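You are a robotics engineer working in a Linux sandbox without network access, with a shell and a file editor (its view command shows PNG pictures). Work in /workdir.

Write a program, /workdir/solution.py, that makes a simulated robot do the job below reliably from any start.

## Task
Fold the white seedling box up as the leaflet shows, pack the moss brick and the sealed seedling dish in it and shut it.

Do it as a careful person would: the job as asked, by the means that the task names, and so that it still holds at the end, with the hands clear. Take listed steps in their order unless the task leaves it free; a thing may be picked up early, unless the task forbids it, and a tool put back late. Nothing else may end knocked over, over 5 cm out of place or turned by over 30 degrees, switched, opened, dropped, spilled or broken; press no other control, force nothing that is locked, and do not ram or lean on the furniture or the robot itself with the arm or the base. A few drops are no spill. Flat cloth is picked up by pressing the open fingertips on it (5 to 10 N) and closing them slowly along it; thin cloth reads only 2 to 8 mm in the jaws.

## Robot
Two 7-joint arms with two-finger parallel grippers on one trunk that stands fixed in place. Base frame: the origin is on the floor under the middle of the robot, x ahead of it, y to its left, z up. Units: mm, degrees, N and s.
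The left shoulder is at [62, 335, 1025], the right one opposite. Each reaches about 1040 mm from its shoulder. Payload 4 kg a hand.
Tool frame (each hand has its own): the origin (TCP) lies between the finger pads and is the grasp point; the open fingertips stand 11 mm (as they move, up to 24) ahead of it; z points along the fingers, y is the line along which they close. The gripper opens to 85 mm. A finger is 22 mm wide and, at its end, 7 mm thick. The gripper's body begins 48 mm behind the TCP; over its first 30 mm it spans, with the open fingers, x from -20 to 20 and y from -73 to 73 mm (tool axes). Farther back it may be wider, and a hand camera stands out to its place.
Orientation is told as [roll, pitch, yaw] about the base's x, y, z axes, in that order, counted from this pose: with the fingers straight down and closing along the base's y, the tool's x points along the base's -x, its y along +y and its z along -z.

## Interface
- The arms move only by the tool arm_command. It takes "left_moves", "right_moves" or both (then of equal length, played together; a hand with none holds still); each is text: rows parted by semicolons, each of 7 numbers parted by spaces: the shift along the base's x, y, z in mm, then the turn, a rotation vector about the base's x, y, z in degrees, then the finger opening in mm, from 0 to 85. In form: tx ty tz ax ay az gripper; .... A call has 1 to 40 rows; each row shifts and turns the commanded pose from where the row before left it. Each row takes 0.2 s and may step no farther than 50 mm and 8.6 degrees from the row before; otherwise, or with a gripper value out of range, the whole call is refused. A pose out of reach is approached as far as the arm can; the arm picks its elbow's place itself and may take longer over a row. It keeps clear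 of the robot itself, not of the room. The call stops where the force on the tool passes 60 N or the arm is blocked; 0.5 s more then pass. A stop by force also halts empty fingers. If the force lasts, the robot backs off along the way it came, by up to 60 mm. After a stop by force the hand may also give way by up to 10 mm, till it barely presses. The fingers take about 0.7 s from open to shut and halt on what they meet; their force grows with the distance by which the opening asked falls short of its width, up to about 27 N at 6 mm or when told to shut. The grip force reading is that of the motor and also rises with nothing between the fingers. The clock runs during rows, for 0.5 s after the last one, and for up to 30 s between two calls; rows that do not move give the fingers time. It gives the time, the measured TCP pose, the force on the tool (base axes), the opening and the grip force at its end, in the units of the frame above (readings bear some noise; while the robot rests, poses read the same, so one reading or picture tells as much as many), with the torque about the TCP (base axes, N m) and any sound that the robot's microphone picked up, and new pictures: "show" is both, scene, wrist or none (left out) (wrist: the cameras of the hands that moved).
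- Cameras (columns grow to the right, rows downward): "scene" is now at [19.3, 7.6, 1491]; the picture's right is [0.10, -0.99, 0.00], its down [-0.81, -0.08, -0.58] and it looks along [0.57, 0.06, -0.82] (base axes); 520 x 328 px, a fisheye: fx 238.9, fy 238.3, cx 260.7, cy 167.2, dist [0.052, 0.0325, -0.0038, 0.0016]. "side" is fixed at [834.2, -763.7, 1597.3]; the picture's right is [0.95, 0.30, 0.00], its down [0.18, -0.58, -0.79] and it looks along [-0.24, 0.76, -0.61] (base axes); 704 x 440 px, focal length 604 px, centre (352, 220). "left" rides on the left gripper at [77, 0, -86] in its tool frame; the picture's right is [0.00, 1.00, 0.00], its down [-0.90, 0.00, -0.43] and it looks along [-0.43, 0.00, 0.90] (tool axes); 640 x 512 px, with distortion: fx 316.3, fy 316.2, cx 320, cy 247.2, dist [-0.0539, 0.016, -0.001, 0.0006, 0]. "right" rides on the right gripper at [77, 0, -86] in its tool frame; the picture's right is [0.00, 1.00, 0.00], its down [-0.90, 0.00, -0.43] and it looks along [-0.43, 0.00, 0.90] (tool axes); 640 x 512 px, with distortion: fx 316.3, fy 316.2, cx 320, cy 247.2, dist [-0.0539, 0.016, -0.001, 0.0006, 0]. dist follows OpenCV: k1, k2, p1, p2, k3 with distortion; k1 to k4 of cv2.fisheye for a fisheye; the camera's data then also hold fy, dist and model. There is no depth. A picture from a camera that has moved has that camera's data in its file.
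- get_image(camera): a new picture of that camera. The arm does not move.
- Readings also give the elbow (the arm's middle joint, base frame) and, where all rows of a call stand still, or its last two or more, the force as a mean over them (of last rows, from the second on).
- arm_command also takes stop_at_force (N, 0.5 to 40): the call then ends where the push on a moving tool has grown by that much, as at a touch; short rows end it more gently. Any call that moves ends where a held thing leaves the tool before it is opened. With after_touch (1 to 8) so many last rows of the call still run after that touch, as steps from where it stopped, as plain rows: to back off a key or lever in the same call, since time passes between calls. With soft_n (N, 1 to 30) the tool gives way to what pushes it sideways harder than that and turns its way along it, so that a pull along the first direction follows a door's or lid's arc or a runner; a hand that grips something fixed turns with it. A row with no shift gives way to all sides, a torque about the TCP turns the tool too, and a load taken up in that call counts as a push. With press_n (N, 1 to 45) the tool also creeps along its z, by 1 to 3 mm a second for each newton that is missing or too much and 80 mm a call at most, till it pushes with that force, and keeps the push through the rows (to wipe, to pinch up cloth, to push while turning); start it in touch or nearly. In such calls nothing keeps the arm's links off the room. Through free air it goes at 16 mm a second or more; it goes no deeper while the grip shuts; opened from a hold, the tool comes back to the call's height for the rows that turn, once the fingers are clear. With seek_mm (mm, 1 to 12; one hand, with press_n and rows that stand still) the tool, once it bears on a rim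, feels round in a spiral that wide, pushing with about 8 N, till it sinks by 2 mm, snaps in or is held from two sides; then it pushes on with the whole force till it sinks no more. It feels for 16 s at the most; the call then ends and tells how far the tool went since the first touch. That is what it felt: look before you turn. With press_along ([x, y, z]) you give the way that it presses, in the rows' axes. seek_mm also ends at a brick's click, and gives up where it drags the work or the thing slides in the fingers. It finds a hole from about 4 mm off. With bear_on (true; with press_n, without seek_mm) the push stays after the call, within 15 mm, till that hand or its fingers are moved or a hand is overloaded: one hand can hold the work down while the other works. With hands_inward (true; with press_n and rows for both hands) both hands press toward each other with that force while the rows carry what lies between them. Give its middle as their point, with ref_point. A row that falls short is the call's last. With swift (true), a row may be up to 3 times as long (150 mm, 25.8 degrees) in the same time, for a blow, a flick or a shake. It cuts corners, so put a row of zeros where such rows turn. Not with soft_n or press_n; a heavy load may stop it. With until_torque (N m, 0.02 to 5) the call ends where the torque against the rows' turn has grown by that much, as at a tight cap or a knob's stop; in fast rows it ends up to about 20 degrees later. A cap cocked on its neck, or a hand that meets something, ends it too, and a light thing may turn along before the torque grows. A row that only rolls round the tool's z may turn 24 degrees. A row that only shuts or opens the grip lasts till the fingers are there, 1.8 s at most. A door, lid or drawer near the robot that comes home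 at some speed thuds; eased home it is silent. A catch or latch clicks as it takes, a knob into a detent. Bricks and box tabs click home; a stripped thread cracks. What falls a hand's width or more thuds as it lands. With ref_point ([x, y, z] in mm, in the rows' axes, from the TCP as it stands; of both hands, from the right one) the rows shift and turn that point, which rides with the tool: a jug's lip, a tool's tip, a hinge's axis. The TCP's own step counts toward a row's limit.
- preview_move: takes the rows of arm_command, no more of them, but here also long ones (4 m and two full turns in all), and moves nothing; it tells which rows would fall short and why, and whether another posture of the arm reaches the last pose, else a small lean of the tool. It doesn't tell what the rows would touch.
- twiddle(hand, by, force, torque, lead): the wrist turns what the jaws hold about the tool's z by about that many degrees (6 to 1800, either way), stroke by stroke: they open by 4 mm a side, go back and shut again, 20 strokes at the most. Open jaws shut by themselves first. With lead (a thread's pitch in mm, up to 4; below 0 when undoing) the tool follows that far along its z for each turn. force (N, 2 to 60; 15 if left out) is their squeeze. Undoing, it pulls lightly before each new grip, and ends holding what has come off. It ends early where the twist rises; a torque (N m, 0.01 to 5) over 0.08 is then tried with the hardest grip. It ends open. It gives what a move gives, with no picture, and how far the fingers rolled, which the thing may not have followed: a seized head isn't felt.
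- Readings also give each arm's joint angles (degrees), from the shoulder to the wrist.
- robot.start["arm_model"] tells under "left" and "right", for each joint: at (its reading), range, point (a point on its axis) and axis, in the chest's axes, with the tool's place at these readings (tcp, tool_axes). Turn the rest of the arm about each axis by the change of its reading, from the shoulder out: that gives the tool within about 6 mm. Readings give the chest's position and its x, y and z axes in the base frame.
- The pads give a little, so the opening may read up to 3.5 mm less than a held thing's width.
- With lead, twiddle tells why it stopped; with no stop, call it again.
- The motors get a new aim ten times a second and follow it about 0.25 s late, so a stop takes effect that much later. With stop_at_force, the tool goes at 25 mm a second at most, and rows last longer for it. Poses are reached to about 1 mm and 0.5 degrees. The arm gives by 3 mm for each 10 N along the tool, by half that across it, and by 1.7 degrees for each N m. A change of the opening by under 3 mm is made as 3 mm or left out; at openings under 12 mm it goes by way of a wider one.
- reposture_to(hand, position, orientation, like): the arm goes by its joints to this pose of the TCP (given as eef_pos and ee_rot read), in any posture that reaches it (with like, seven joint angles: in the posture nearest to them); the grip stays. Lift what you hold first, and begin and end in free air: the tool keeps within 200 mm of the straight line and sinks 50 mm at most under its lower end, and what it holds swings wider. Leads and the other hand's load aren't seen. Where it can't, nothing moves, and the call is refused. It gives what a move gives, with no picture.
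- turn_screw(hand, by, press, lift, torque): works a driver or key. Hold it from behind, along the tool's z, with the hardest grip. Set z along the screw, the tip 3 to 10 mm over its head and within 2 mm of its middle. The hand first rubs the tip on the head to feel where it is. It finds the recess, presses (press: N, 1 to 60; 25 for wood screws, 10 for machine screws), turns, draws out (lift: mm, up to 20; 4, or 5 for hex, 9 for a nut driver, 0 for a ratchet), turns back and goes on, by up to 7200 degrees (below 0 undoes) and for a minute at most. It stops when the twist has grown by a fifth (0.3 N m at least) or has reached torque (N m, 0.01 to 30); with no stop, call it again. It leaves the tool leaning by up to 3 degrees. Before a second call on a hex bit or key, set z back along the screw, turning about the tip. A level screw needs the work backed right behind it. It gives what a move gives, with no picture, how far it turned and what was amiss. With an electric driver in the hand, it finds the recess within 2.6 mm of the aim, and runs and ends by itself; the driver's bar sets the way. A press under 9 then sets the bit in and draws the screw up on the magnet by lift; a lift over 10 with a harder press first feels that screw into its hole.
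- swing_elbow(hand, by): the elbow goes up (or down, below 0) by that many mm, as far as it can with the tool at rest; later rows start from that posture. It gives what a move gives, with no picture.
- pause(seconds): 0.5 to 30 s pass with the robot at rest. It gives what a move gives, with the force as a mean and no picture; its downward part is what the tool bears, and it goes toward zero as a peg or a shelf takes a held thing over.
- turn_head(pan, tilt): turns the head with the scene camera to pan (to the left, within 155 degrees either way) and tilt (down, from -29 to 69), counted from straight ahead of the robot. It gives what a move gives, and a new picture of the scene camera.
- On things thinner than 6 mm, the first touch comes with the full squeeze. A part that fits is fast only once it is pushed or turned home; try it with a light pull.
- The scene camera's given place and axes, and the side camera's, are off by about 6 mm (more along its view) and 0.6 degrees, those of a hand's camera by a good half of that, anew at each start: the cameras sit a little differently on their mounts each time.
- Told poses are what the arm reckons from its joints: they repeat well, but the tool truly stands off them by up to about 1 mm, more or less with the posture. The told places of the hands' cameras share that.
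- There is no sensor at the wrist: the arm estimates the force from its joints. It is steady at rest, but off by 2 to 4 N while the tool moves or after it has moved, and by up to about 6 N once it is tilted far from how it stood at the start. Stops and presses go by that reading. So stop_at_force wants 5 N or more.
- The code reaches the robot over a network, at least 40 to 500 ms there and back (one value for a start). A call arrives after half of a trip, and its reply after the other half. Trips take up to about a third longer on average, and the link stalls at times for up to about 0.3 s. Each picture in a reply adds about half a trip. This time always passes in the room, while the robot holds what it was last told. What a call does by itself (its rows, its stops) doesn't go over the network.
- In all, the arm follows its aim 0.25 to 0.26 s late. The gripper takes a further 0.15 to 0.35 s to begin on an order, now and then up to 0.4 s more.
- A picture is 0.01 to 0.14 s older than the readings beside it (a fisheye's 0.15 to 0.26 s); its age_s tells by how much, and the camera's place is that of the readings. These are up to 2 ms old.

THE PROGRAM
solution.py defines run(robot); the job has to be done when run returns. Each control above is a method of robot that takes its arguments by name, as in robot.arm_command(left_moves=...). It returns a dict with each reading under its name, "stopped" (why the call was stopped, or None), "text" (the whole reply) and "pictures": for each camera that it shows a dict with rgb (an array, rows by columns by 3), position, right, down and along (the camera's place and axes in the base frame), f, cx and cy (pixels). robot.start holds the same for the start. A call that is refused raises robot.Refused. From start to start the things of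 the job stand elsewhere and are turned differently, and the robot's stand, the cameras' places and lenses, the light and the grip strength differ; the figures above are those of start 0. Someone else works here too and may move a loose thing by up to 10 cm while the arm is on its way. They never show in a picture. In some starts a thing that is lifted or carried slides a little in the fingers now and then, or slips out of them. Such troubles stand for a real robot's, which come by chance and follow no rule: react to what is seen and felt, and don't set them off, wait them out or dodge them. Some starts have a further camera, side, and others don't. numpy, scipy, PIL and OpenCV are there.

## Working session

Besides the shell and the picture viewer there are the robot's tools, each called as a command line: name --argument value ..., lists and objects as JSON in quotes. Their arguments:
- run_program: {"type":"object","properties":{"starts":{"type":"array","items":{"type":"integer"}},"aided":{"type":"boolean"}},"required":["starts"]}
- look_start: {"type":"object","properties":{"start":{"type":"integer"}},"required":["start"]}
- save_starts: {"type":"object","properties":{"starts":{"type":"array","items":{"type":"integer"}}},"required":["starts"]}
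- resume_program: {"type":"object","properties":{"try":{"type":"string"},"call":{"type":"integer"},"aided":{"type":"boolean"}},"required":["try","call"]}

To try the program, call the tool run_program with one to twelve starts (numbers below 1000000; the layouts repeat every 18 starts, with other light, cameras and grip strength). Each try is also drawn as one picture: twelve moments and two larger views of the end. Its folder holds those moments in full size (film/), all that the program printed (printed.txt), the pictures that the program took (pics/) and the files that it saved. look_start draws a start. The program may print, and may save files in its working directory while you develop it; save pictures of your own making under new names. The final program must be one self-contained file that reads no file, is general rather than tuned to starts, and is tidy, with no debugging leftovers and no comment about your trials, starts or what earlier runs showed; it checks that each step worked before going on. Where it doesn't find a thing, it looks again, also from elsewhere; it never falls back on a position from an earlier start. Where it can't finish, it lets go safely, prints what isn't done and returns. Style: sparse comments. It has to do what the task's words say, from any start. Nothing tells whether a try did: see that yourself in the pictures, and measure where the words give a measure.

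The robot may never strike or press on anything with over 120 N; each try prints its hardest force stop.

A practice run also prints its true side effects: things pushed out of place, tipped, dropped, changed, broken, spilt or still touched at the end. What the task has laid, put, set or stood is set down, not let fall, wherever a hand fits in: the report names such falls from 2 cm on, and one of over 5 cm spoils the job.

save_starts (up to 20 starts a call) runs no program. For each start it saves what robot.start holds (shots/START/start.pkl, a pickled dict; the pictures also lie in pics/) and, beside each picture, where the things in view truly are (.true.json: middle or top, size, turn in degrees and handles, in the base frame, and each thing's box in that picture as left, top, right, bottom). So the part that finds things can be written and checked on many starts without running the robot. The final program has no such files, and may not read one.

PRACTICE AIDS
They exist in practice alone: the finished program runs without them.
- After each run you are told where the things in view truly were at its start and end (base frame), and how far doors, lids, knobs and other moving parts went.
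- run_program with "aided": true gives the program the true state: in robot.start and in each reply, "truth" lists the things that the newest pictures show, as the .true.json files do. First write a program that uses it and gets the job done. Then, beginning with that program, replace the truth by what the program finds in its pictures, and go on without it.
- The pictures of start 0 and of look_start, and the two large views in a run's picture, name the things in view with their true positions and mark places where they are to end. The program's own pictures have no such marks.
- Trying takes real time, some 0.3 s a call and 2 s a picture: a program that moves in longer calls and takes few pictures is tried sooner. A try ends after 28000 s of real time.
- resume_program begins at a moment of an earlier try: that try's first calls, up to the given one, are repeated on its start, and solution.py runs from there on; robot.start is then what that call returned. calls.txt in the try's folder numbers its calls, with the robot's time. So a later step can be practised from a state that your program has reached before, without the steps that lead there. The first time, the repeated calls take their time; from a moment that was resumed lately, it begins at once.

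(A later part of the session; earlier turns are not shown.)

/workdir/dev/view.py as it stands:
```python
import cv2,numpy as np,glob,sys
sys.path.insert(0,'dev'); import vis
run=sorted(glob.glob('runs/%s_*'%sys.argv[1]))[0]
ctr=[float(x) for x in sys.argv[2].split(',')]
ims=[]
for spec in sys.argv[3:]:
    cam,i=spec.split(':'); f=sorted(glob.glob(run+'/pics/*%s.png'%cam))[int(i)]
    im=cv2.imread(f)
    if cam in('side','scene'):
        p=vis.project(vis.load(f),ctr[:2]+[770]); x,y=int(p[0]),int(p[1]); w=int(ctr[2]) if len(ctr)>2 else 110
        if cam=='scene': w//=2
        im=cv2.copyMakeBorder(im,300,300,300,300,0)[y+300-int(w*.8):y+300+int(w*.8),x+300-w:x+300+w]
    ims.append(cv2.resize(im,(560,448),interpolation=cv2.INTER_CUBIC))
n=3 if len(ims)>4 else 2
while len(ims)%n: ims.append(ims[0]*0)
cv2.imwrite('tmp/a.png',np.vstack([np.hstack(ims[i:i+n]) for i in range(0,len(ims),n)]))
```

resume_program --try "runs/042_start13" --call 144 --aided true

```text
start 13: the program ran to its end; ended at 177 s after 21 calls; force stops 0; side effects: none; picture: runs/043_start13/film.png
truly, at the start (base frame, mm): white seedling box middle [478.0, 129.0, 741.0], turned -78.0 degrees; moss brick middle [712.0, -54.0, 748.0], turned 27.0 degrees; white seedling box inside top [479.0, 129.0, 743.0], turned -78.0 degrees; sealed seedling dish middle [546.0, -74.0, 748.0], turned 115.0 degrees; white seedling box right side middle [500.0, 24.0, 741.0], turned to 0.0 degrees (shut 90.0, open 0.0); red vent plug middle [728.0, -170.0, 750.0], turned 135.0 degrees; white seedling box right front ear middle [413.0, 6.0, 741.0], turned to -0.0 degrees (shut 90.0, open 0.0); white seedling box left side middle [456.0, 234.0, 741.0], turned to 0.0 degrees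 (shut 90.0, open 0.0); white seedling box right back ear middle [584.0, 42.0, 741.0], turned to 0.0 degrees (shut 90.0, open 0.0); white seedling box left back ear middle [541.0, 251.0, 741.0], turned to 0.0 degrees (shut 90.0, open 0.0); white seedling box left front ear middle [369.0, 216.0, 741.0], turned to -0.0 degrees (shut 90.0, open 0.0); white seedling box back wall middle [563.0, 147.0, 741.0], turned to -0.0 degrees (shut 90.0, open 0.0); red vent plug middle [774.0, -216.0, 750.0], turned 135.0 degrees; white seedling box left lid wing middle [626.0, 259.0, 741.0], turned to 0.0 degrees (shut 90.0, open 0.0); white seedling box front wall middle [392.0, 111.0, 741.0], turned to -0.0 degrees (shut 90.0, open 0.0); white seedling box right lid wing middle [666.0, 69.0, 741.0], turned to 0.0 degrees (shut 90.0, open 0.0)
truly, at the end (base frame, mm): white seedling box middle [487.0, 108.0, 742.0], turned -80.0 degrees; moss brick middle [712.0, -54.0, 748.0], turned 27.0 degrees; white seedling box inside top [488.0, 108.0, 743.0], turned -80.0 degrees; sealed seedling dish middle [546.0, -74.0, 748.0], turned 115.0 degrees; white seedling box wall top middle [424.0, 97.0, 783.0], turned to 84.1 degrees (shut 90.0, open 0.0); white seedling box inner wall middle [428.0, 97.0, 763.0], turned to 94.8 degrees (shut 90.0, open 0.0); white seedling box front wall middle [421.0, 96.0, 762.0], turned to 89.3 degrees (shut 90.0, open 0.0); white seedling box right front ear middle [435.0, 36.0, 762.0], turned to 89.5 degrees (shut 90.0, open 0.0); white seedling box right side middle [502.0, 22.0, 762.0], turned to 88.8 degrees (shut 90.0, open 0.0); white seedling box left front ear middle [414.0, 157.0, 762.0], turned to 89.5 degrees (shut 90.0, open 0.0); white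 seedling box left side middle [472.0, 193.0, 762.0], turned to 88.8 degrees (shut 90.0, open 0.0); white seedling box right back ear middle [566.0, 56.0, 762.0], turned to 75.2 degrees (shut 90.0, open 0.0); white seedling box back wall middle [573.0, 123.0, 742.0], turned to -0.0 degrees (shut 90.0, open 0.0); white seedling box left back ear middle [546.0, 184.0, 762.0], turned to 69.1 degrees (shut 90.0, open 0.0); white seedling box lid middle [653.0, 137.0, 742.0], turned to 0.0 degrees (shut 90.0, open 0.0); white seedling box right lid wing middle [673.0, 41.0, 742.0], turned to 0.1 degrees (shut 90.0, open 0.0)
truly, parts that move: white seedling box right side turns from 90 (shut) to 0 (open) degrees: 0 at the start, 0 to 92.3 on the way, 88.8 at the end; white seedling box right front ear turns from 90 (shut) to 0 (open) degrees: -0 at the start, -0 to 90.3 on the way, 89.5 at the end; white seedling box left side turns from 90 (shut) to 0 (open) degrees: 0 at the start, 0 to 92.2 on the way, 88.8 at the end; white seedling box right back ear turns from 90 (shut) to 0 (open) degrees: 0 at the start, 0 to 77.7 on the way, 75.2 at the end; white seedling box left back ear turns from 90 (shut) to 0 (open) degrees: 0 at the start, 0 to 86 on the way, 69.1 at the end; white seedling box left front ear turns from 90 (shut) to 0 (open) degrees: -0 at the start, -0 to 90.3 on the way, 89.5 at the end; white seedling box back wall turns from 90 (shut) to 0 (open) degrees: -0 at the start, -0.1 to 0.6 on the way, -0 at the end; white seedling box left lid wing turns from 90 (shut) to 0 (open) degrees: 0 at the start, 0 to 0.1 on the way, 0.1 at the end
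 9.2 [ 1.7 -1.3  6.4][-40.2 -60.3  45.9] [-0.5 -2.1 15.1]   T ([488.0, 108.0, 741.0], -80.0, 0) FRONT 90 INNER 110 Lbe 69 Lfe 90 Ls 88 Rbe 75 Rfe 90 Rs 88 TOP 70
 9.2 [ 1.3 -0.4  5.8][-40.2 -59.9  45.5] [-1.6 -3.7 24. ]   T ([488.0, 108.0, 741.0], -80.0, 0) FRONT 90 INNER 108 Lbe 69 Lfe 90 Ls 88 Rbe 75 Rfe 90 Rs 88 TOP 72
 9.6 [2.  0.3 3.9][-39.9 -59.1  44.3] [-2.7 -4.4 35. ]   T ([488.0, 108.0, 742.0], -80.0, 0) FRONT 91 INNER 100 Lbe 69 Lfe 90 Ls 89 Rbe 75 Rfe 90 Rs 89 TOP 81
 9.6 [1.7 1.  3.3][-40.1 -58.7  43.7] [-4.2 -6.3 46.6]   T ([488.0, 108.0, 742.0], -80.0, 0) FRONT 91 INNER 95 Lbe 69 Lfe 90 Ls 89 Rbe 75 Rfe 90 Rs 89 TOP 85
[-40.3 -59.6  83.8] [ 1.3  0.2 -0.9]   T ([487.0, 108.0, 742.0], -80.0, 0) FRONT 90 INNER 95 Lbe 69 Lfe 90 Ls 89 Rbe 75 Rfe 90 Rs 89 TOP 86
every row is in reach
every row is in reach
[ 19.4 -64.5  11.4] [ 1.1 -0.4  1.6]   T ([487.0, 108.0, 742.0], -80.0, 0) FRONT 89 INNER 95 Lbe 69 Lfe 90 Ls 89 Rbe 75 Rfe 90 Rs 89 TOP 84
```

```bash
cd /workdir; python3 dev/view.py 043 486,108 left:0 right:0 left:1 side:-1; grep -il click runs/043*/* 2>/dev/null; tail -25 runs/043*/calls.txt | cut -c1-150 | head -14
```

```text
141 160.3 s arm_command
142 160.4 s get_image
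143 161.2 s arm_command
144 161.3 s get_image
145 161.5 s get_image
146 162.3 s arm_command
147 163.1 s arm_command
148 164.7 s arm_command
149 164.8 s get_image
150 166.4 s arm_command
151 166.5 s get_image
152 168.2 s arm_command
153 168.2 s get_image
154 169.9 s arm_command
```

View /workdir/tmp/a.png

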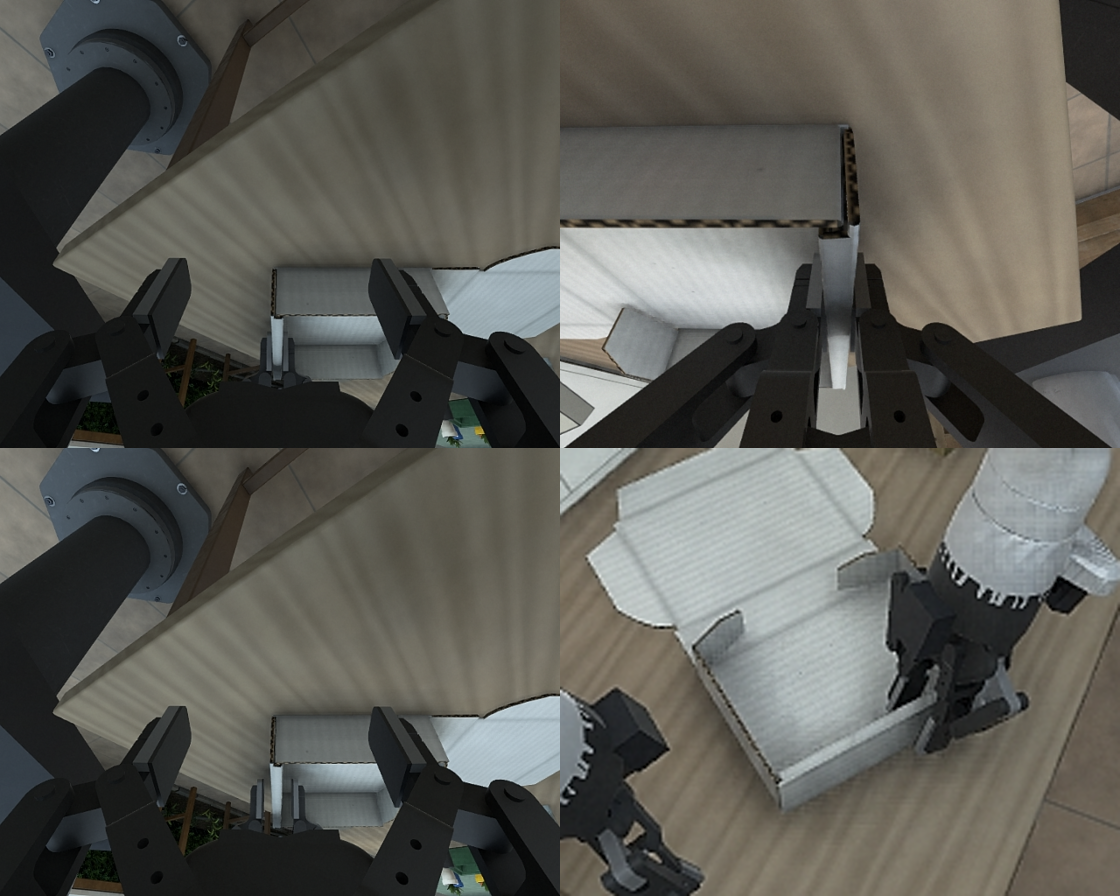

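```bash
cd /workdir; cat tmp/top.py; python3 tmp/top.py; ls tmp
```

```text
import sys; sys.path.insert(0,'dev')
from vis import *
ims=[]
for n in range(18):
    c=load(f'shots/{n}/pics/000_scene.png')
    ur,vr,s=(-500,500),(150,1000),0.31
    im=ortho(c,(0,0,740),-90,ur,vr,s).copy()
    f=lambda x,y:(int((-y-ur[0])*s),int((vr[1]-x)*s))
    for x in range(200,1000,200):
        for y in range(-400,500,200): cv2.circle(im,f(x,y),1,(255,0,0),-1)
    cv2.drawMarker(im,f(500,0),(255,255,0),0,10)
    for t in json.load(open(f'shots/{n}/pics/000_scene.true.json'))['things']:
        if t['name'] in('moss brick','sealed seedling dish'): cv2.circle(im,f(*t['centre'][:2]),10,(0,255,255),1)
    cv2.putText(im,str(n),(3,16),0,0.6,(255,255,0),2)
    ims.append(im)
ims+= [ims[0]*0]*2
save('tmp/a.png',np.vstack([np.hstack(ims[i:i+5]) for i in range(0,20,5)]))
a.png
top.py
```

```bash
cd /workdir && cat dev/lib1.py && cat dev/mk.sh
```

```text
import numpy as np, cv2, json
from scipy.spatial.transform import Rotation as Rot
np.set_printoptions(precision=1, suppress=True, linewidth=200)

R0 = np.diag([-1.0, 1.0, -1.0])
CAM_T = np.array([77.0, 0.0, -86.0])
CAM_R = np.array([[0, 1, 0], [-0.902, 0, -0.432], [-0.432, 0, 0.902]]).T
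X, Y, Z = np.eye(3)
L, R_ = 'left', 'right'

def unit(v):
    v = np.asarray(v, float)
    return v / np.linalg.norm(v)
def rot(axis, deg):
    return Rot.from_rotvec(unit(axis) * deg, degrees=True).as_matrix()
def rpy_to_R(rpy):
    return Rot.from_euler('xyz', rpy, degrees=True).as_matrix() @ R0
def R_to_rpy(R):
    return Rot.from_matrix(R @ R0.T).as_euler('xyz', degrees=True)
def tip(g):
    return np.sqrt(57.5 ** 2 - (g / 2 - 5.5) ** 2) - 33
def axes(z, x):
    z = unit(z); x = unit(np.asarray(x, float) - np.dot(x, z) * z)
    return np.array([x, np.cross(z, x), z]).T
def tool(cam_az, lean=0, lean_az=0):
    """Fingers down, camera on the side cam_az, the wrist leaning toward lean_az."""
    R = axes(-Z, rot(Z, cam_az) @ X)
    return rot(rot(Z, lean_az) @ Y, lean) @ R

SHORT = {'back wall': 'BACK', 'front wall': 'FRONT', 'inner wall': 'INNER', 'wall top': 'TOP', 'lid': 'LID', 'lid flap': 'FLAP', 'left side': 'Ls', 'right side': 'Rs', 'left back ear': 'Lbe', 'right back ear': 'Rbe', 'left front ear': 'Lfe', 'right front ear': 'Rfe', 'left lid wing': 'Lw', 'right lid wing': 'Rw'}
class Arms:
    def __init__(s, robot):
        s.r = robot
        s.last = robot.start
        s.p, s.R, s.g = {}, {}, {}
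        s.o, s.F = np.zeros(3), np.eye(3)
        for h in ('left', 'right'):
            s.sync(h)
            s.g[h] = min(85.0, s.last[h + '_grip_width'])
    def sync(s, h):
        s.p[h] = np.array(s.last[h + '_eef_pos'], float)
        s.R[h] = rpy_to_R(s.last[h + '_ee_rot'])
    def frame(s, o, yaw):
        s.o, s.F = np.array(o, float), rot(Z, yaw)
    def pose(s, pt, R, g, at=(0, 0, 0)):
        """Box-frame point of the fingertip point `at` -> TCP pose in base."""
        R = s.F @ R
        return s.o + s.F @ np.array(pt, float) - R @ (np.array(at, float) + [0, 0, tip(g)]), R, g
    def where(s, h, at=(0, 0, 0)):
        R = rpy_to_R(s.last[h + '_ee_rot'])
        p = np.array(s.last[h + '_eef_pos']) + R @ (np.array(at, float) + [0, 0, tip(s.g[h])])
        return s.F.T @ (p - s.o)
    def force(s, h):
        return s.F.T @ np.array(s.last[h + '_ft_force'])
    def play(s, paths, step=45, turn=8, show=None, quiet=False, **kw):
        hs = list(paths)
        rows = {h: [] for h in hs}
        cur = {h: (s.p[h], s.R[h], s.g[h]) for h in hs}
        for k in range(max(len(paths[h]) for h in hs)):
            seg, n = {}, 1
            for h in hs:
                q = paths[h][min(k, len(paths[h]) - 1)]
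                d = q[0] - cur[h][0]
                w = Rot.from_matrix(q[1] @ cur[h][1].T).as_rotvec(degrees=True)
                n = int(max(n, np.ceil(np.linalg.norm(d) / step - 1e-6), np.ceil(np.linalg.norm(w) / turn - 1e-6)))
                seg[h] = d, w, cur[h][2], q[2]
                cur[h] = q
            for h in hs:
                d, w, g0, g1 = seg[h]
                rows[h] += [' '.join('%.3f' % v for v in [*(d / n), *(w / n), g1]) for i in range(n)]
        N = len(rows[hs[0]])
        for i in range(0, N, 40):
            a = {h + '_moves': ';'.join(rows[h][i:i + 40]) for h in hs}
            if show and i + 40 >= N: a['show'] = show
            s.last = s.r.arm_command(**a, **kw)
            if s.last['stopped']: break
        for h in hs:
            s.p[h], s.R[h], s.g[h] = cur[h]
            err = s.F.T @ (np.array(s.last[h + '_eef_pos']) - s.p[h])
            if not quiet or s.last['stopped']:
                print(h, 't', s.last['clock'], 'tip', s.where(h), 'err', err, 'F', s.force(h), 'g', s.last[h + '_grip_width'], (s.last['stopped'] or '')[:70], s.last.get('sound', ''))
            if 'short' in s.last['text']: print('   !!', [l for l in s.last['text'].split('\n') if 'short' in l][0][:200])
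            if s.last['stopped'] or np.linalg.norm(err) > 8 or 'press_n' in kw:
                s.sync(h)
        return s.last
    def go(s, h, *path, **kw):
        return s.play({h: list(path)}, **kw)
    def here(s, h, d=(0, 0, 0), g=None):
        return s.p[h] + s.F @ np.array(d, float), s.R[h], s.g[h] if g is None else g
    def repost(s, h, q, like=None):
        kw = {} if like is None else dict(like=list(like))
        s.last = s.r.reposture_to(hand=h, position=list(q[0]), orientation=list(R_to_rpy(q[1])), **kw)
        s.sync(h)
        print('repost', h, s.last[h + '_joint angles'], s.last['stopped'])
    def cam_at(s, target, along, down, dist, g=85):
        along = unit(along); down = unit(down - np.dot(down, along) * along)
        Rc = np.array([np.cross(down, along), down, along]).T
        R = s.F @ Rot.from_matrix(Rc @ CAM_R.T).as_matrix()
        return s.o + s.F @ (np.array(target) - along * dist) - R @ CAM_T, R, g
    def truth(s, cam=None):
        r = s.r.get_image(camera=cam) if cam else s.last
        T = {t['name'].replace('white seedling box', '').strip(): t for t in r.get('truth', [])}
        b = T.get('')
        print('   T', (b['centre'], b['yaw'], b['tilt']) if b else '', ' '.join('%s %.0f' % (SHORT[k], t['now']) for k, t in sorted(T.items()) if 'now' in t and abs(t['now']) > 1.5))
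        return T

def true_box(r):
    b = [t for t in r['truth'] if t['name'] == 'white seedling box'][0]
    return [b['centre'][0], b['centre'][1], 740.0], b['yaw']

def nominal(h):
    return 1 if h == R_ else -1

def preview(A, h, *path):
    rows, cur = [], (A.p[h], A.R[h])
    for q in path:
        rows.append(' '.join('%.2f' % v for v in [*(q[0] - cur[0]), *Rot.from_matrix(q[1] @ cur[1].T).as_rotvec(degrees=True), q[2]]))
        cur = q
    return A.r.preview_move(**{h + '_moves': ';'.join(rows)})['text']

SHUT = np.array([[x, sy * y, z] for x in (-11, 11) for sy in (-1, 1) for y, z in ((7, 0), (13, -6))])
def corner(R, n):
    """The corner of the shut fingertips that first meets a face with outward normal n."""
    return SHUT[np.argmin(SHUT @ R.T @ n)]
#!/bin/bash
cat dev/lib1.py dev/steps1.py dev/steps2.py - > solution.py
```

```bash
cd /workdir && cat dev/steps1.py dev/steps2.py && sed -n '/^def run/,$p' runs/043_start13/solution.py
```

```text
SG = {R_: 1, L: -1}
OTHER = {R_: L, L: R_}
def hand(h, az=0, lean=0, toward=0):
    return tool(az, lean, toward) if h == R_ else tool(180 - az, lean, 180 - toward)
def cs(deg):
    return np.cos(np.radians(deg)), np.sin(np.radians(deg))

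def locate(A):
    r = A.r.get_image(camera='side')
    T = {t['name'].replace('white seedling box', '').strip(): t for t in r['truth']}
    o, yaw = true_box(r)
    A.frame(o, yaw)

def hold(A, h, u, v, lean=22, g=50, n=36):
    R = hand(h, 0, lean)
    A.go(h, A.pose([u, v, 75], R, g, (11, 0, 0)), A.pose([u, v, 6], R, g, (11, 0, 0)), quiet=True)
    A.go(h, A.here(h), A.here(h), A.here(h), press_n=n, press_along=[0, 0, -1], bear_on=True, quiet=True)

def unhold(A, h, dz=75):
    A.go(h, A.here(h, [0, 0, 15], A.g[h] + 8), A.here(h, [0, 0, dz], A.g[h] + 8), quiet=True)
    A.sync(h)

def park(A, h):
    A.go(h, A.pose([SG[h] * 150, 0, 90], hand(h), 0), quiet=True)

def side(A, h):
    s = SG[h]
    at = (-11, 0, 0)
    P = lambda u, z, lean=0: A.pose([s * u, 0, z], hand(h, 0, lean), 0, at)
    A.go(h, P(135, 70), P(132, 8), P(131, -2), quiet=True)
    al = list(A.F @ [-s, 0, 0])
    path = [P(131, -2)] * 6 + [P(90 + 41 * cs(t)[0], 41 * cs(t)[1]) for t in (8, 16, 24, 32, 40)]
    A.go(h, *path, press_n=15, press_along=al, quiet=True)
    def on(t):
        c, n = cs(t)
        if t <= 90:
            return P(86.5 + (41 - 3 * c) * c + 1.5 * n, 41 * n - 11, max(0, t - 50) / 4)
        return P(86.5 + 29 * c + 1.5 * n, 1.5 + 29 * n - 1.5 * c, (t - 50) / 4)
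    A.go(h, P(140, 24), quiet=True); A.sync(h)
    A.go(h, P(135, 2), *[on(t) for t in range(20, 141, 10)], quiet=True)
    print(A.where(h, at), A.force(h), end=''); A.truth('side')
    A.go(h, on(120), on(100), on(80), P(125, 35, 15), P(125, 70, 15), quiet=True)

def ears(A, h):
    s = SG[h]
    for e in (-1, 1):
        P = lambda u, v, z=18: A.pose([s * u, e * v, z], hand(h, 0, 15), 0)
        A.go(h, P(125, 97, 70), P(125, 97), *[P(u, v) for u, v in [(90, 97), (65, 90), (52, 65), (52, 45), (60, 33)]], quiet=True)
        A.truth('side')
        A.go(h, P(50, 30), P(45, 30, 30), P(45, 30, 75), quiet=True)

def tray1(A):
    A.play({h: [A.pose([SG[h] * 170, -20, 220], hand(h, az), 0) for az in (270, 180, 90, 0)] for h in SG}, quiet=True)
    for h in (R_, L):
        park(A, h)
        locate(A)
        hold(A, OTHER[h], -SG[h] * 35, 0)
        side(A, h)
        park(A, h)
        unhold(A, OTHER[h])
    for h in (R_, L):
        park(A, h)
        locate(A)
        hold(A, OTHER[h], -SG[h] * 45, 0, 25, 20)
        ears(A, h)
        park(A, h)
        unhold(A, OTHER[h])
    park(A, R_)

def rep(A, h, at=(0, 0, 0), cam='side'):
    print(A.where(h, at), A.force(h), end=''); A.truth(cam)

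def hold_back(A, h, u=0, v=5, lean=30, g=44, n=42):
    R = tool(90, lean, 90)
    A.go(h, A.pose([u, v, 90], R, g, (11, 0, 0)), A.pose([u, v, 6], R, g, (11, 0, 0)), quiet=True)
    A.go(h, A.here(h), A.here(h), A.here(h), A.here(h), press_n=n, press_along=[0, 0, -1], bear_on=True)

def front_pry(A):
    h = R_
    at = (11, 0, 0)
    P = lambda v, z, lean=0: A.pose([0, v, z], tool(90, lean, 270), 0, at)
    A.go(h, P(-165, 90), quiet=True)
    hold_back(A, L)
    A.go(h, P(-162, 8), P(-158, -1.5), P(-152, -1.5), P(-143, -1.5), quiet=True)
    arc = lambda t: np.array([0, -39 * cs(t)[0], 39 * cs(t)[1]])
    t0 = 0
    for ts, dn in (((0, 0, 0, 4, 10, 18, 26), 5), ((32, 38, 44, 50), 32), ((56, 62, 68, 74), 55)):
        A.go(h, *[A.here(h, arc(t) - arc(t0)) for t in ts], press_n=18, press_along=list(A.F @ [0, cs(dn)[0], -cs(dn)[1]]), quiet=True)
        t0 = ts[-1]
        rep(A, h, at)
    A.go(h, P(-150, 45), P(-175, 40), quiet=True); A.sync(h)
    rep(A, h, at)

def chain(a, b, c, d, off=1.5):
    e = lambda t: np.array([-cs(t)[0], cs(t)[1]])
    t = a + b + c
    return np.array([-66.5, 1.4]) + 41 * e(a) + 7 * e(a + b) + d * e(t) - off * np.array([cs(t)[1], cs(t)[0]])

def front_lift(A):
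    h, lean = R_, 20
    def P(a, b, c, back=0):
        if a + b + c < 90 - lean:
            q = chain(a, b, c, 38, 0) - 14 * np.array([-cs(lean)[1], cs(lean)[0]])
        else:
            q = chain(a, b, c, 24)
        return A.pose([0, q[0] - back, q[1]], tool(90, lean, 270), 0, (11, 0, 0))
    A.go(h, P(0, 2, 29, 12), P(0, 2, 29), quiet=True)
    for q in [(2, 4, 40), (12, 6, 42), (25, 7, 43), (40, 8, 44), (55, 8, 45), (68, 8, 46), (76, 8, 46)]:
        A.go(h, P(*q), quiet=True)
    A.go(h, P(55, 6, 40), P(30, 3, 29, 10), A.pose([40, -150, 110], tool(70, lean, 270), 0), quiet=True)
    rep(A, h)

def hold_ears(A, lean=12):
    R = tool(90, lean, 90)
    def PL(s, dz=0):
        c, n = cs(s)
        return A.pose([46 - (86.5 + 33 * c - 41 * n), 72 - (s - 63) / 3, 1.4 + 33 * n + 41 * c + dz], R, 85)
    PR = lambda u, z: A.pose([u, 10, z], hand(R_, 0, 15), 0, (-11, 0, 0))
    A.play({L: [PL(63, 40), PL(63, 10), PL(63, -3)], R_: [PR(120, 80), PR(120, 25), PR(106, 25)]}, quiet=True)
    rep(A, L)
    A.play({L: [PL(s, -3) for s in (70, 77, 84, 90)], R_: [PR(u, 25) for u in (98, 93, 88, 85)]}, quiet=True)
    rep(A, L)
    A.go(L, A.here(L), A.here(L), A.here(L), press_n=20, press_along=[0, 0, -1], bear_on=True)
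    A.go(R_, PR(110, 30), PR(120, 90), quiet=True)
    rep(A, L)

def roll2(A):
    h = R_
    def P(a, b, c, d, off=1.5, back=15):
        R = rot(X, -back) @ tool(0, 12, 0)
        t = a + b + c
        n = np.array([0, -cs(t)[1], -cs(t)[0]])
        k = corner(R, n)
        return A.pose([10, *chain(a, b, c, d, off)], R, 0, (0, *k[1:])) if 0 else A.pose([10 + (R @ k)[0], *chain(a, b, c, d, off)], R, 0, k)
    R = tool(0, 12, 0)
    A.go(h, A.pose([80, -150, 120], R, 0), A.pose([10, -175, 80], R, 0), A.pose([10, -172, 40], R, 0), P(26, 3, 29, 24, 8, 0), P(40, 5, 38, 28, 1.5, 0), quiet=True)
    for q in [(55, 7, 42, 31, 1.5, 0), (72, 9, 47, 30, 1.5, 0), (88, 11, 50, 28, 1.5, 5), (90, 10, 50, 13), (90, 20, 56, 12, -1), (90, 32, 58, 14, -3), (90, 46, 58, 17, -3), (90, 62, 58, 9, -3), (90, 78, 58, 10, -4), (90, 92, 58, 11, -4), (90, 100, 58, 14, -4), (90, 97, 70, 20, -3), (90, 92, 82, 24, -3), (90, 92, 90, 24, -5), (90, 92, 90, 26, -10)]:
        A.go(h, P(*q), quiet=True)
        print(A.last.get('sound') or '', end=''); rep(A, h)

def squeeze(A):
    h = R_
    def P(v, z, g, back=0, out=8):
        return A.pose([10, v, z], rot(X, -back) @ tool(0, out, 0), g)
    for q in [(-41, 47, 0, 10), (-48, 48, 14, 10), (-55, 49, 24, 10), (-61, 50, 32, 10)]:
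        A.go(h, P(*q), P(*q), quiet=True)
        rep(A, h)
    for q in [(-61, 38, 30, 3), (-60, 34, 19), (-60, 27, 16), (-61, 21, 13), (-62, 16, 0), (-62.5, 11, 0), (-63, 6, 0)]:
        A.go(h, P(*q), P(*q), quiet=True)
        print(A.last['right_grip_width'], A.last['right_gripper_force'], A.last.get('sound') or '', end=''); rep(A, h)
    A.go(h, P(-61, 10, 20), P(-61, 10, 20), P(-61, 10, 20), quiet=True)
    rep(A, h)
    A.go(h, P(-55, 10, 55), P(-55, 10, 55), P(-55, 10, 55), P(-55, 70, 55), quiet=True)
    rep(A, h)

def press_ridge(A):
    R = tool(90, 20, 180)
    P = lambda v, z: A.pose([-40, v, z], R, 0)
    A.go(R_, A.here(R_, [0, 0, 3], 14), A.here(R_, [0, 0, 3], 14), A.here(R_, [0, 0, 3], 14), quiet=True)
    A.go(R_, A.pose([45, -61.5, 19], tool(0, 22, 0), 14), quiet=True)
    A.go(R_, A.here(R_, g=0), A.here(R_, g=0), quiet=True)
    A.go(L, A.here(L, [0, 0, 40]), A.pose([-40, 60, 90], tool(90, 15, 135), 0), P(-60, 70), P(-62, 56), quiet=True)
    A.go(R_, A.here(R_, g=13), A.here(R_, g=13), A.here(R_, g=13), quiet=True)
    rep(A, L)
    for n in (15, 25, 35, 45):
        A.go(L, *[A.here(L)] * 5, press_n=n, press_along=[0, 0, -1], bear_on=True, quiet=True)
        print(A.last.get('sound') or '', end=''); rep(A, L)
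    A.go(R_, *[A.here(R_, g=0)] * 3, quiet=True)
    print(A.last.get('sound') or '', end=''); rep(A, L)
    A.go(L, A.here(L, [0, 0, 40]), quiet=True)
    rep(A, L)
    A.go(R_, *[A.here(R_, g=30)] * 3, quiet=True)
    rep(A, R_)
def run(robot):
    A = Arms(robot)
    A.g = {L: 0, R_: 0}
    locate(A)
    R = tool(90, 20, 180)
    P = lambda v, z: A.pose([-40, v, z], R, 0)
    A.go(L, P(-60, 52), quiet=True)
    A.go(R_, A.here(R_, [0,0,-3]), quiet=True)
    for n in (15, 25, 35, 45):
        A.go(L, *[A.here(L)] * 5, press_n=n, press_along=[0, 0, -1], bear_on=True, quiet=True)
        print(A.last.get('sound') or '', A.last['right_grip_width'], A.force(R_), end=''); rep(A, L)
    A.go(L, A.here(L, [0, 0, 60]), quiet=True)
    rep(A, L)
    for cam in [([-86, -62, 25], [1, 0.1, -0.9], [0.6, 0, -1], 140), ([-48, -58, 4], [0.2, -0.6, -1], [0, 1, 0], 150)]:
        q = A.cam_at(*cam)
        print(preview(A, L, q)[:100])
    A.go(L, A.pose([-170, -62, 60], tool(180, 20, 180), 85), quiet=True)
    robot.get_image(camera='left')
    A.go(L, A.pose([-50, -20, 60], tool(90, 20, 135), 85), quiet=True) if 0 else None
    robot.get_image(camera='right')
    A.go(R_, *[A.here(R_, g=30)] * 3, quiet=True)
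    rep(A, R_)
    robot.get_image(camera='left')
```

View /workdir/tmp/a.png

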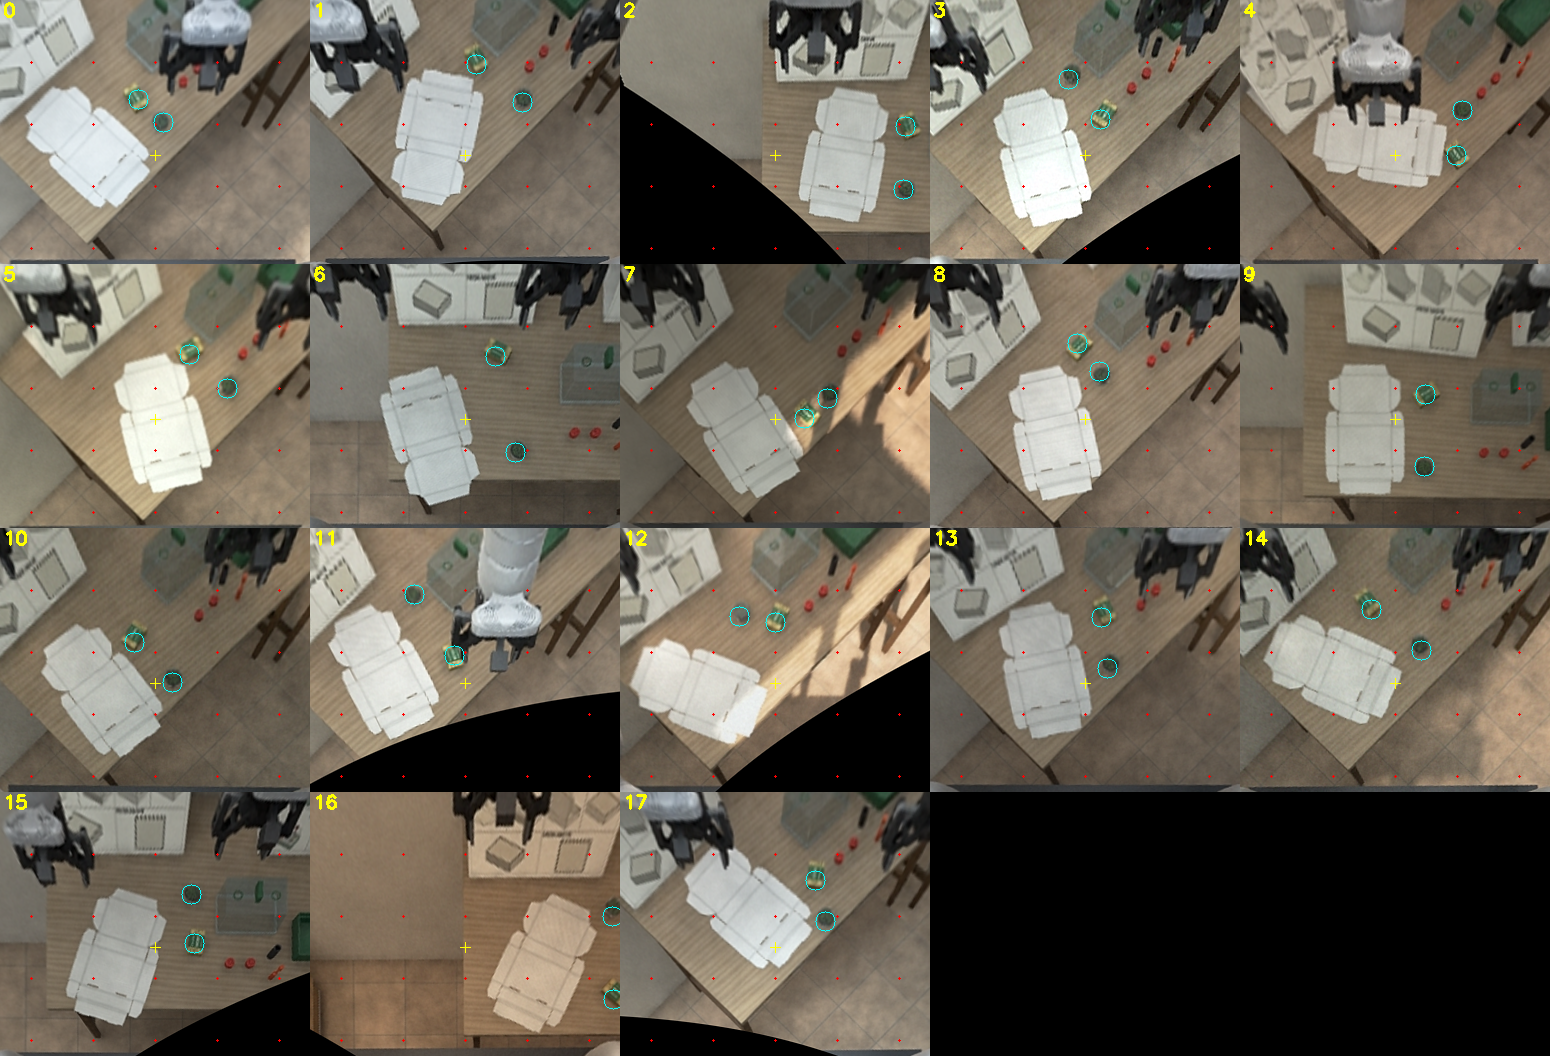

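```bash
cd /workdir && ls runs/043_start13 runs/043_start13/pics | head -40; tail -5 runs/043_start13/calls.txt | cut -c1-200; cat dev/view.py dev/vis.py; ls tmp; cat tmp/top.py
```

```text
runs/043_start13:
calls.txt
film
film.png
pics
printed.txt
solution.py

runs/043_start13/pics:
176_side.json
176_side.png
177_side.json
177_side.png
181_side.json
181_side.png
183_side.json
183_side.png
185_side.json
185_side.png
188_side.json
188_side.png
190_side.json
190_side.png
194_left.json
194_left.png
195_right.json
195_right.png
197_side.json
197_side.png
198_left.json
198_left.png
161 174.6 s get_image
162 174.7 s get_image
163 176.4 s arm_command
164 176.5 s get_image
165 176.6 s get_image
import cv2,numpy as np,glob,sys
sys.path.insert(0,'dev'); import vis
run=sorted(glob.glob('runs/%s_*'%sys.argv[1]))[0]
ctr=[float(x) for x in sys.argv[2].split(',')]
ims=[]
for spec in sys.argv[3:]:
    cam,i=spec.split(':'); f=sorted(glob.glob(run+'/pics/*%s.png'%cam))[int(i)]
    im=cv2.imread(f)
    if cam in('side','scene'):
        p=vis.project(vis.load(f),ctr[:2]+[770]); x,y=int(p[0]),int(p[1]); w=int(ctr[2]) if len(ctr)>2 else 110
        if cam=='scene': w//=2
        im=cv2.copyMakeBorder(im,300,300,300,300,0)[y+300-int(w*.8):y+300+int(w*.8),x+300-w:x+300+w]
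    ims.append(cv2.resize(im,(560,448),interpolation=cv2.INTER_CUBIC))
n=3 if len(ims)>4 else 2
while len(ims)%n: ims.append(ims[0]*0)
cv2.imwrite('tmp/a.png',np.vstack([np.hstack(ims[i:i+n]) for i in range(0,len(ims),n)]))
import numpy as np, cv2, json
def load(path):
    c = json.load(open(path[:-4] + '.json'))
    c['rgb'] = cv2.imread(path)[:, :, ::-1].copy()
    return c
def project(c, P):
    P = np.asarray(P, float)
    d = P - np.array(c['position'])
    x, y, z = d @ np.array(c['right']), d @ np.array(c['down']), d @ np.array(c['along'])
    k = c.get('dist')
    if c.get('model') == 'fisheye':
        r = np.hypot(x, y) + 1e-9; t = np.arctan2(r, z)
        td = t * (1 + k[0]*t**2 + k[1]*t**4 + k[2]*t**6 + k[3]*t**8)
        a, b = x / r * td, y / r * td
    else:
        z = np.maximum(z, 1e-3)
        a, b = x / z, y / z
        if k is not None:
            r2 = np.minimum(a*a + b*b, 4); s = 1 + k[0]*r2 + k[1]*r2**2 + k[4]*r2**3
            a, b = a*s + 2*k[2]*a*b + k[3]*(r2 + 2*a*a), b*s + k[2]*(r2 + 2*b*b) + 2*k[3]*a*b
    return np.stack([c['cx'] + c['f']*a, c['cy'] + c.get('fy', c['f'])*b], -1)
def ortho(c, o, yaw, ur, vr, s):
    yaw = np.radians(yaw)
    u = np.array([np.cos(yaw), np.sin(yaw), 0]); v = np.array([-u[1], u[0], 0])
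    U, V = np.meshgrid(np.arange(ur[0], ur[1], 1/s), np.arange(vr[1], vr[0], -1/s))
    q = project(c, np.array(o) + U[..., None]*u + V[..., None]*v).astype(np.float32)
    return cv2.remap(c['rgb'], q[..., 0], q[..., 1], cv2.INTER_CUBIC)
def grid(im, ur, vr, s, st=20):
    im = im.copy()
    for a in range(int(np.ceil(ur[0]/st))*st, int(ur[1]), st):
        for b in range(int(np.ceil(vr[0]/st))*st, int(vr[1]), st):
            cv2.circle(im, (int((a-ur[0])*s), int((vr[1]-b)*s)), 1, (255,0,0), -1)
        cv2.putText(im, str(a), (int((a-ur[0])*s)-10, 12), 0, 0.4, (255,255,0))
    for b in range(int(np.ceil(vr[0]/st))*st, int(vr[1]), st):
        cv2.putText(im, str(b), (0, int((vr[1]-b)*s)+4), 0, 0.4, (255,255,0))
    return im
def save(n, im): cv2.imwrite(n, np.ascontiguousarray(im[:, :, ::-1]))
a.png
top.py
import sys; sys.path.insert(0,'dev')
from vis import *
ims=[]
for n in range(18):
    c=load(f'shots/{n}/pics/000_scene.png')
    ur,vr,s=(-500,500),(150,1000),0.31
    im=ortho(c,(0,0,740),-90,ur,vr,s).copy()
    f=lambda x,y:(int((-y-ur[0])*s),int((vr[1]-x)*s))
    for x in range(200,1000,200):
        for y in range(-400,500,200): cv2.circle(im,f(x,y),1,(255,0,0),-1)
    cv2.drawMarker(im,f(500,0),(255,255,0),0,10)
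    for t in json.load(open(f'shots/{n}/pics/000_scene.true.json'))['things']:
        if t['name'] in('moss brick','sealed seedling dish'): cv2.circle(im,f(*t['centre'][:2]),10,(0,255,255),1)
    cv2.putText(im,str(n),(3,16),0,0.6,(255,255,0),2)
    ims.append(im)
ims+= [ims[0]*0]*2
save('tmp/a.png',np.vstack([np.hstack(ims[i:i+5]) for i in range(0,20,5)]))
```

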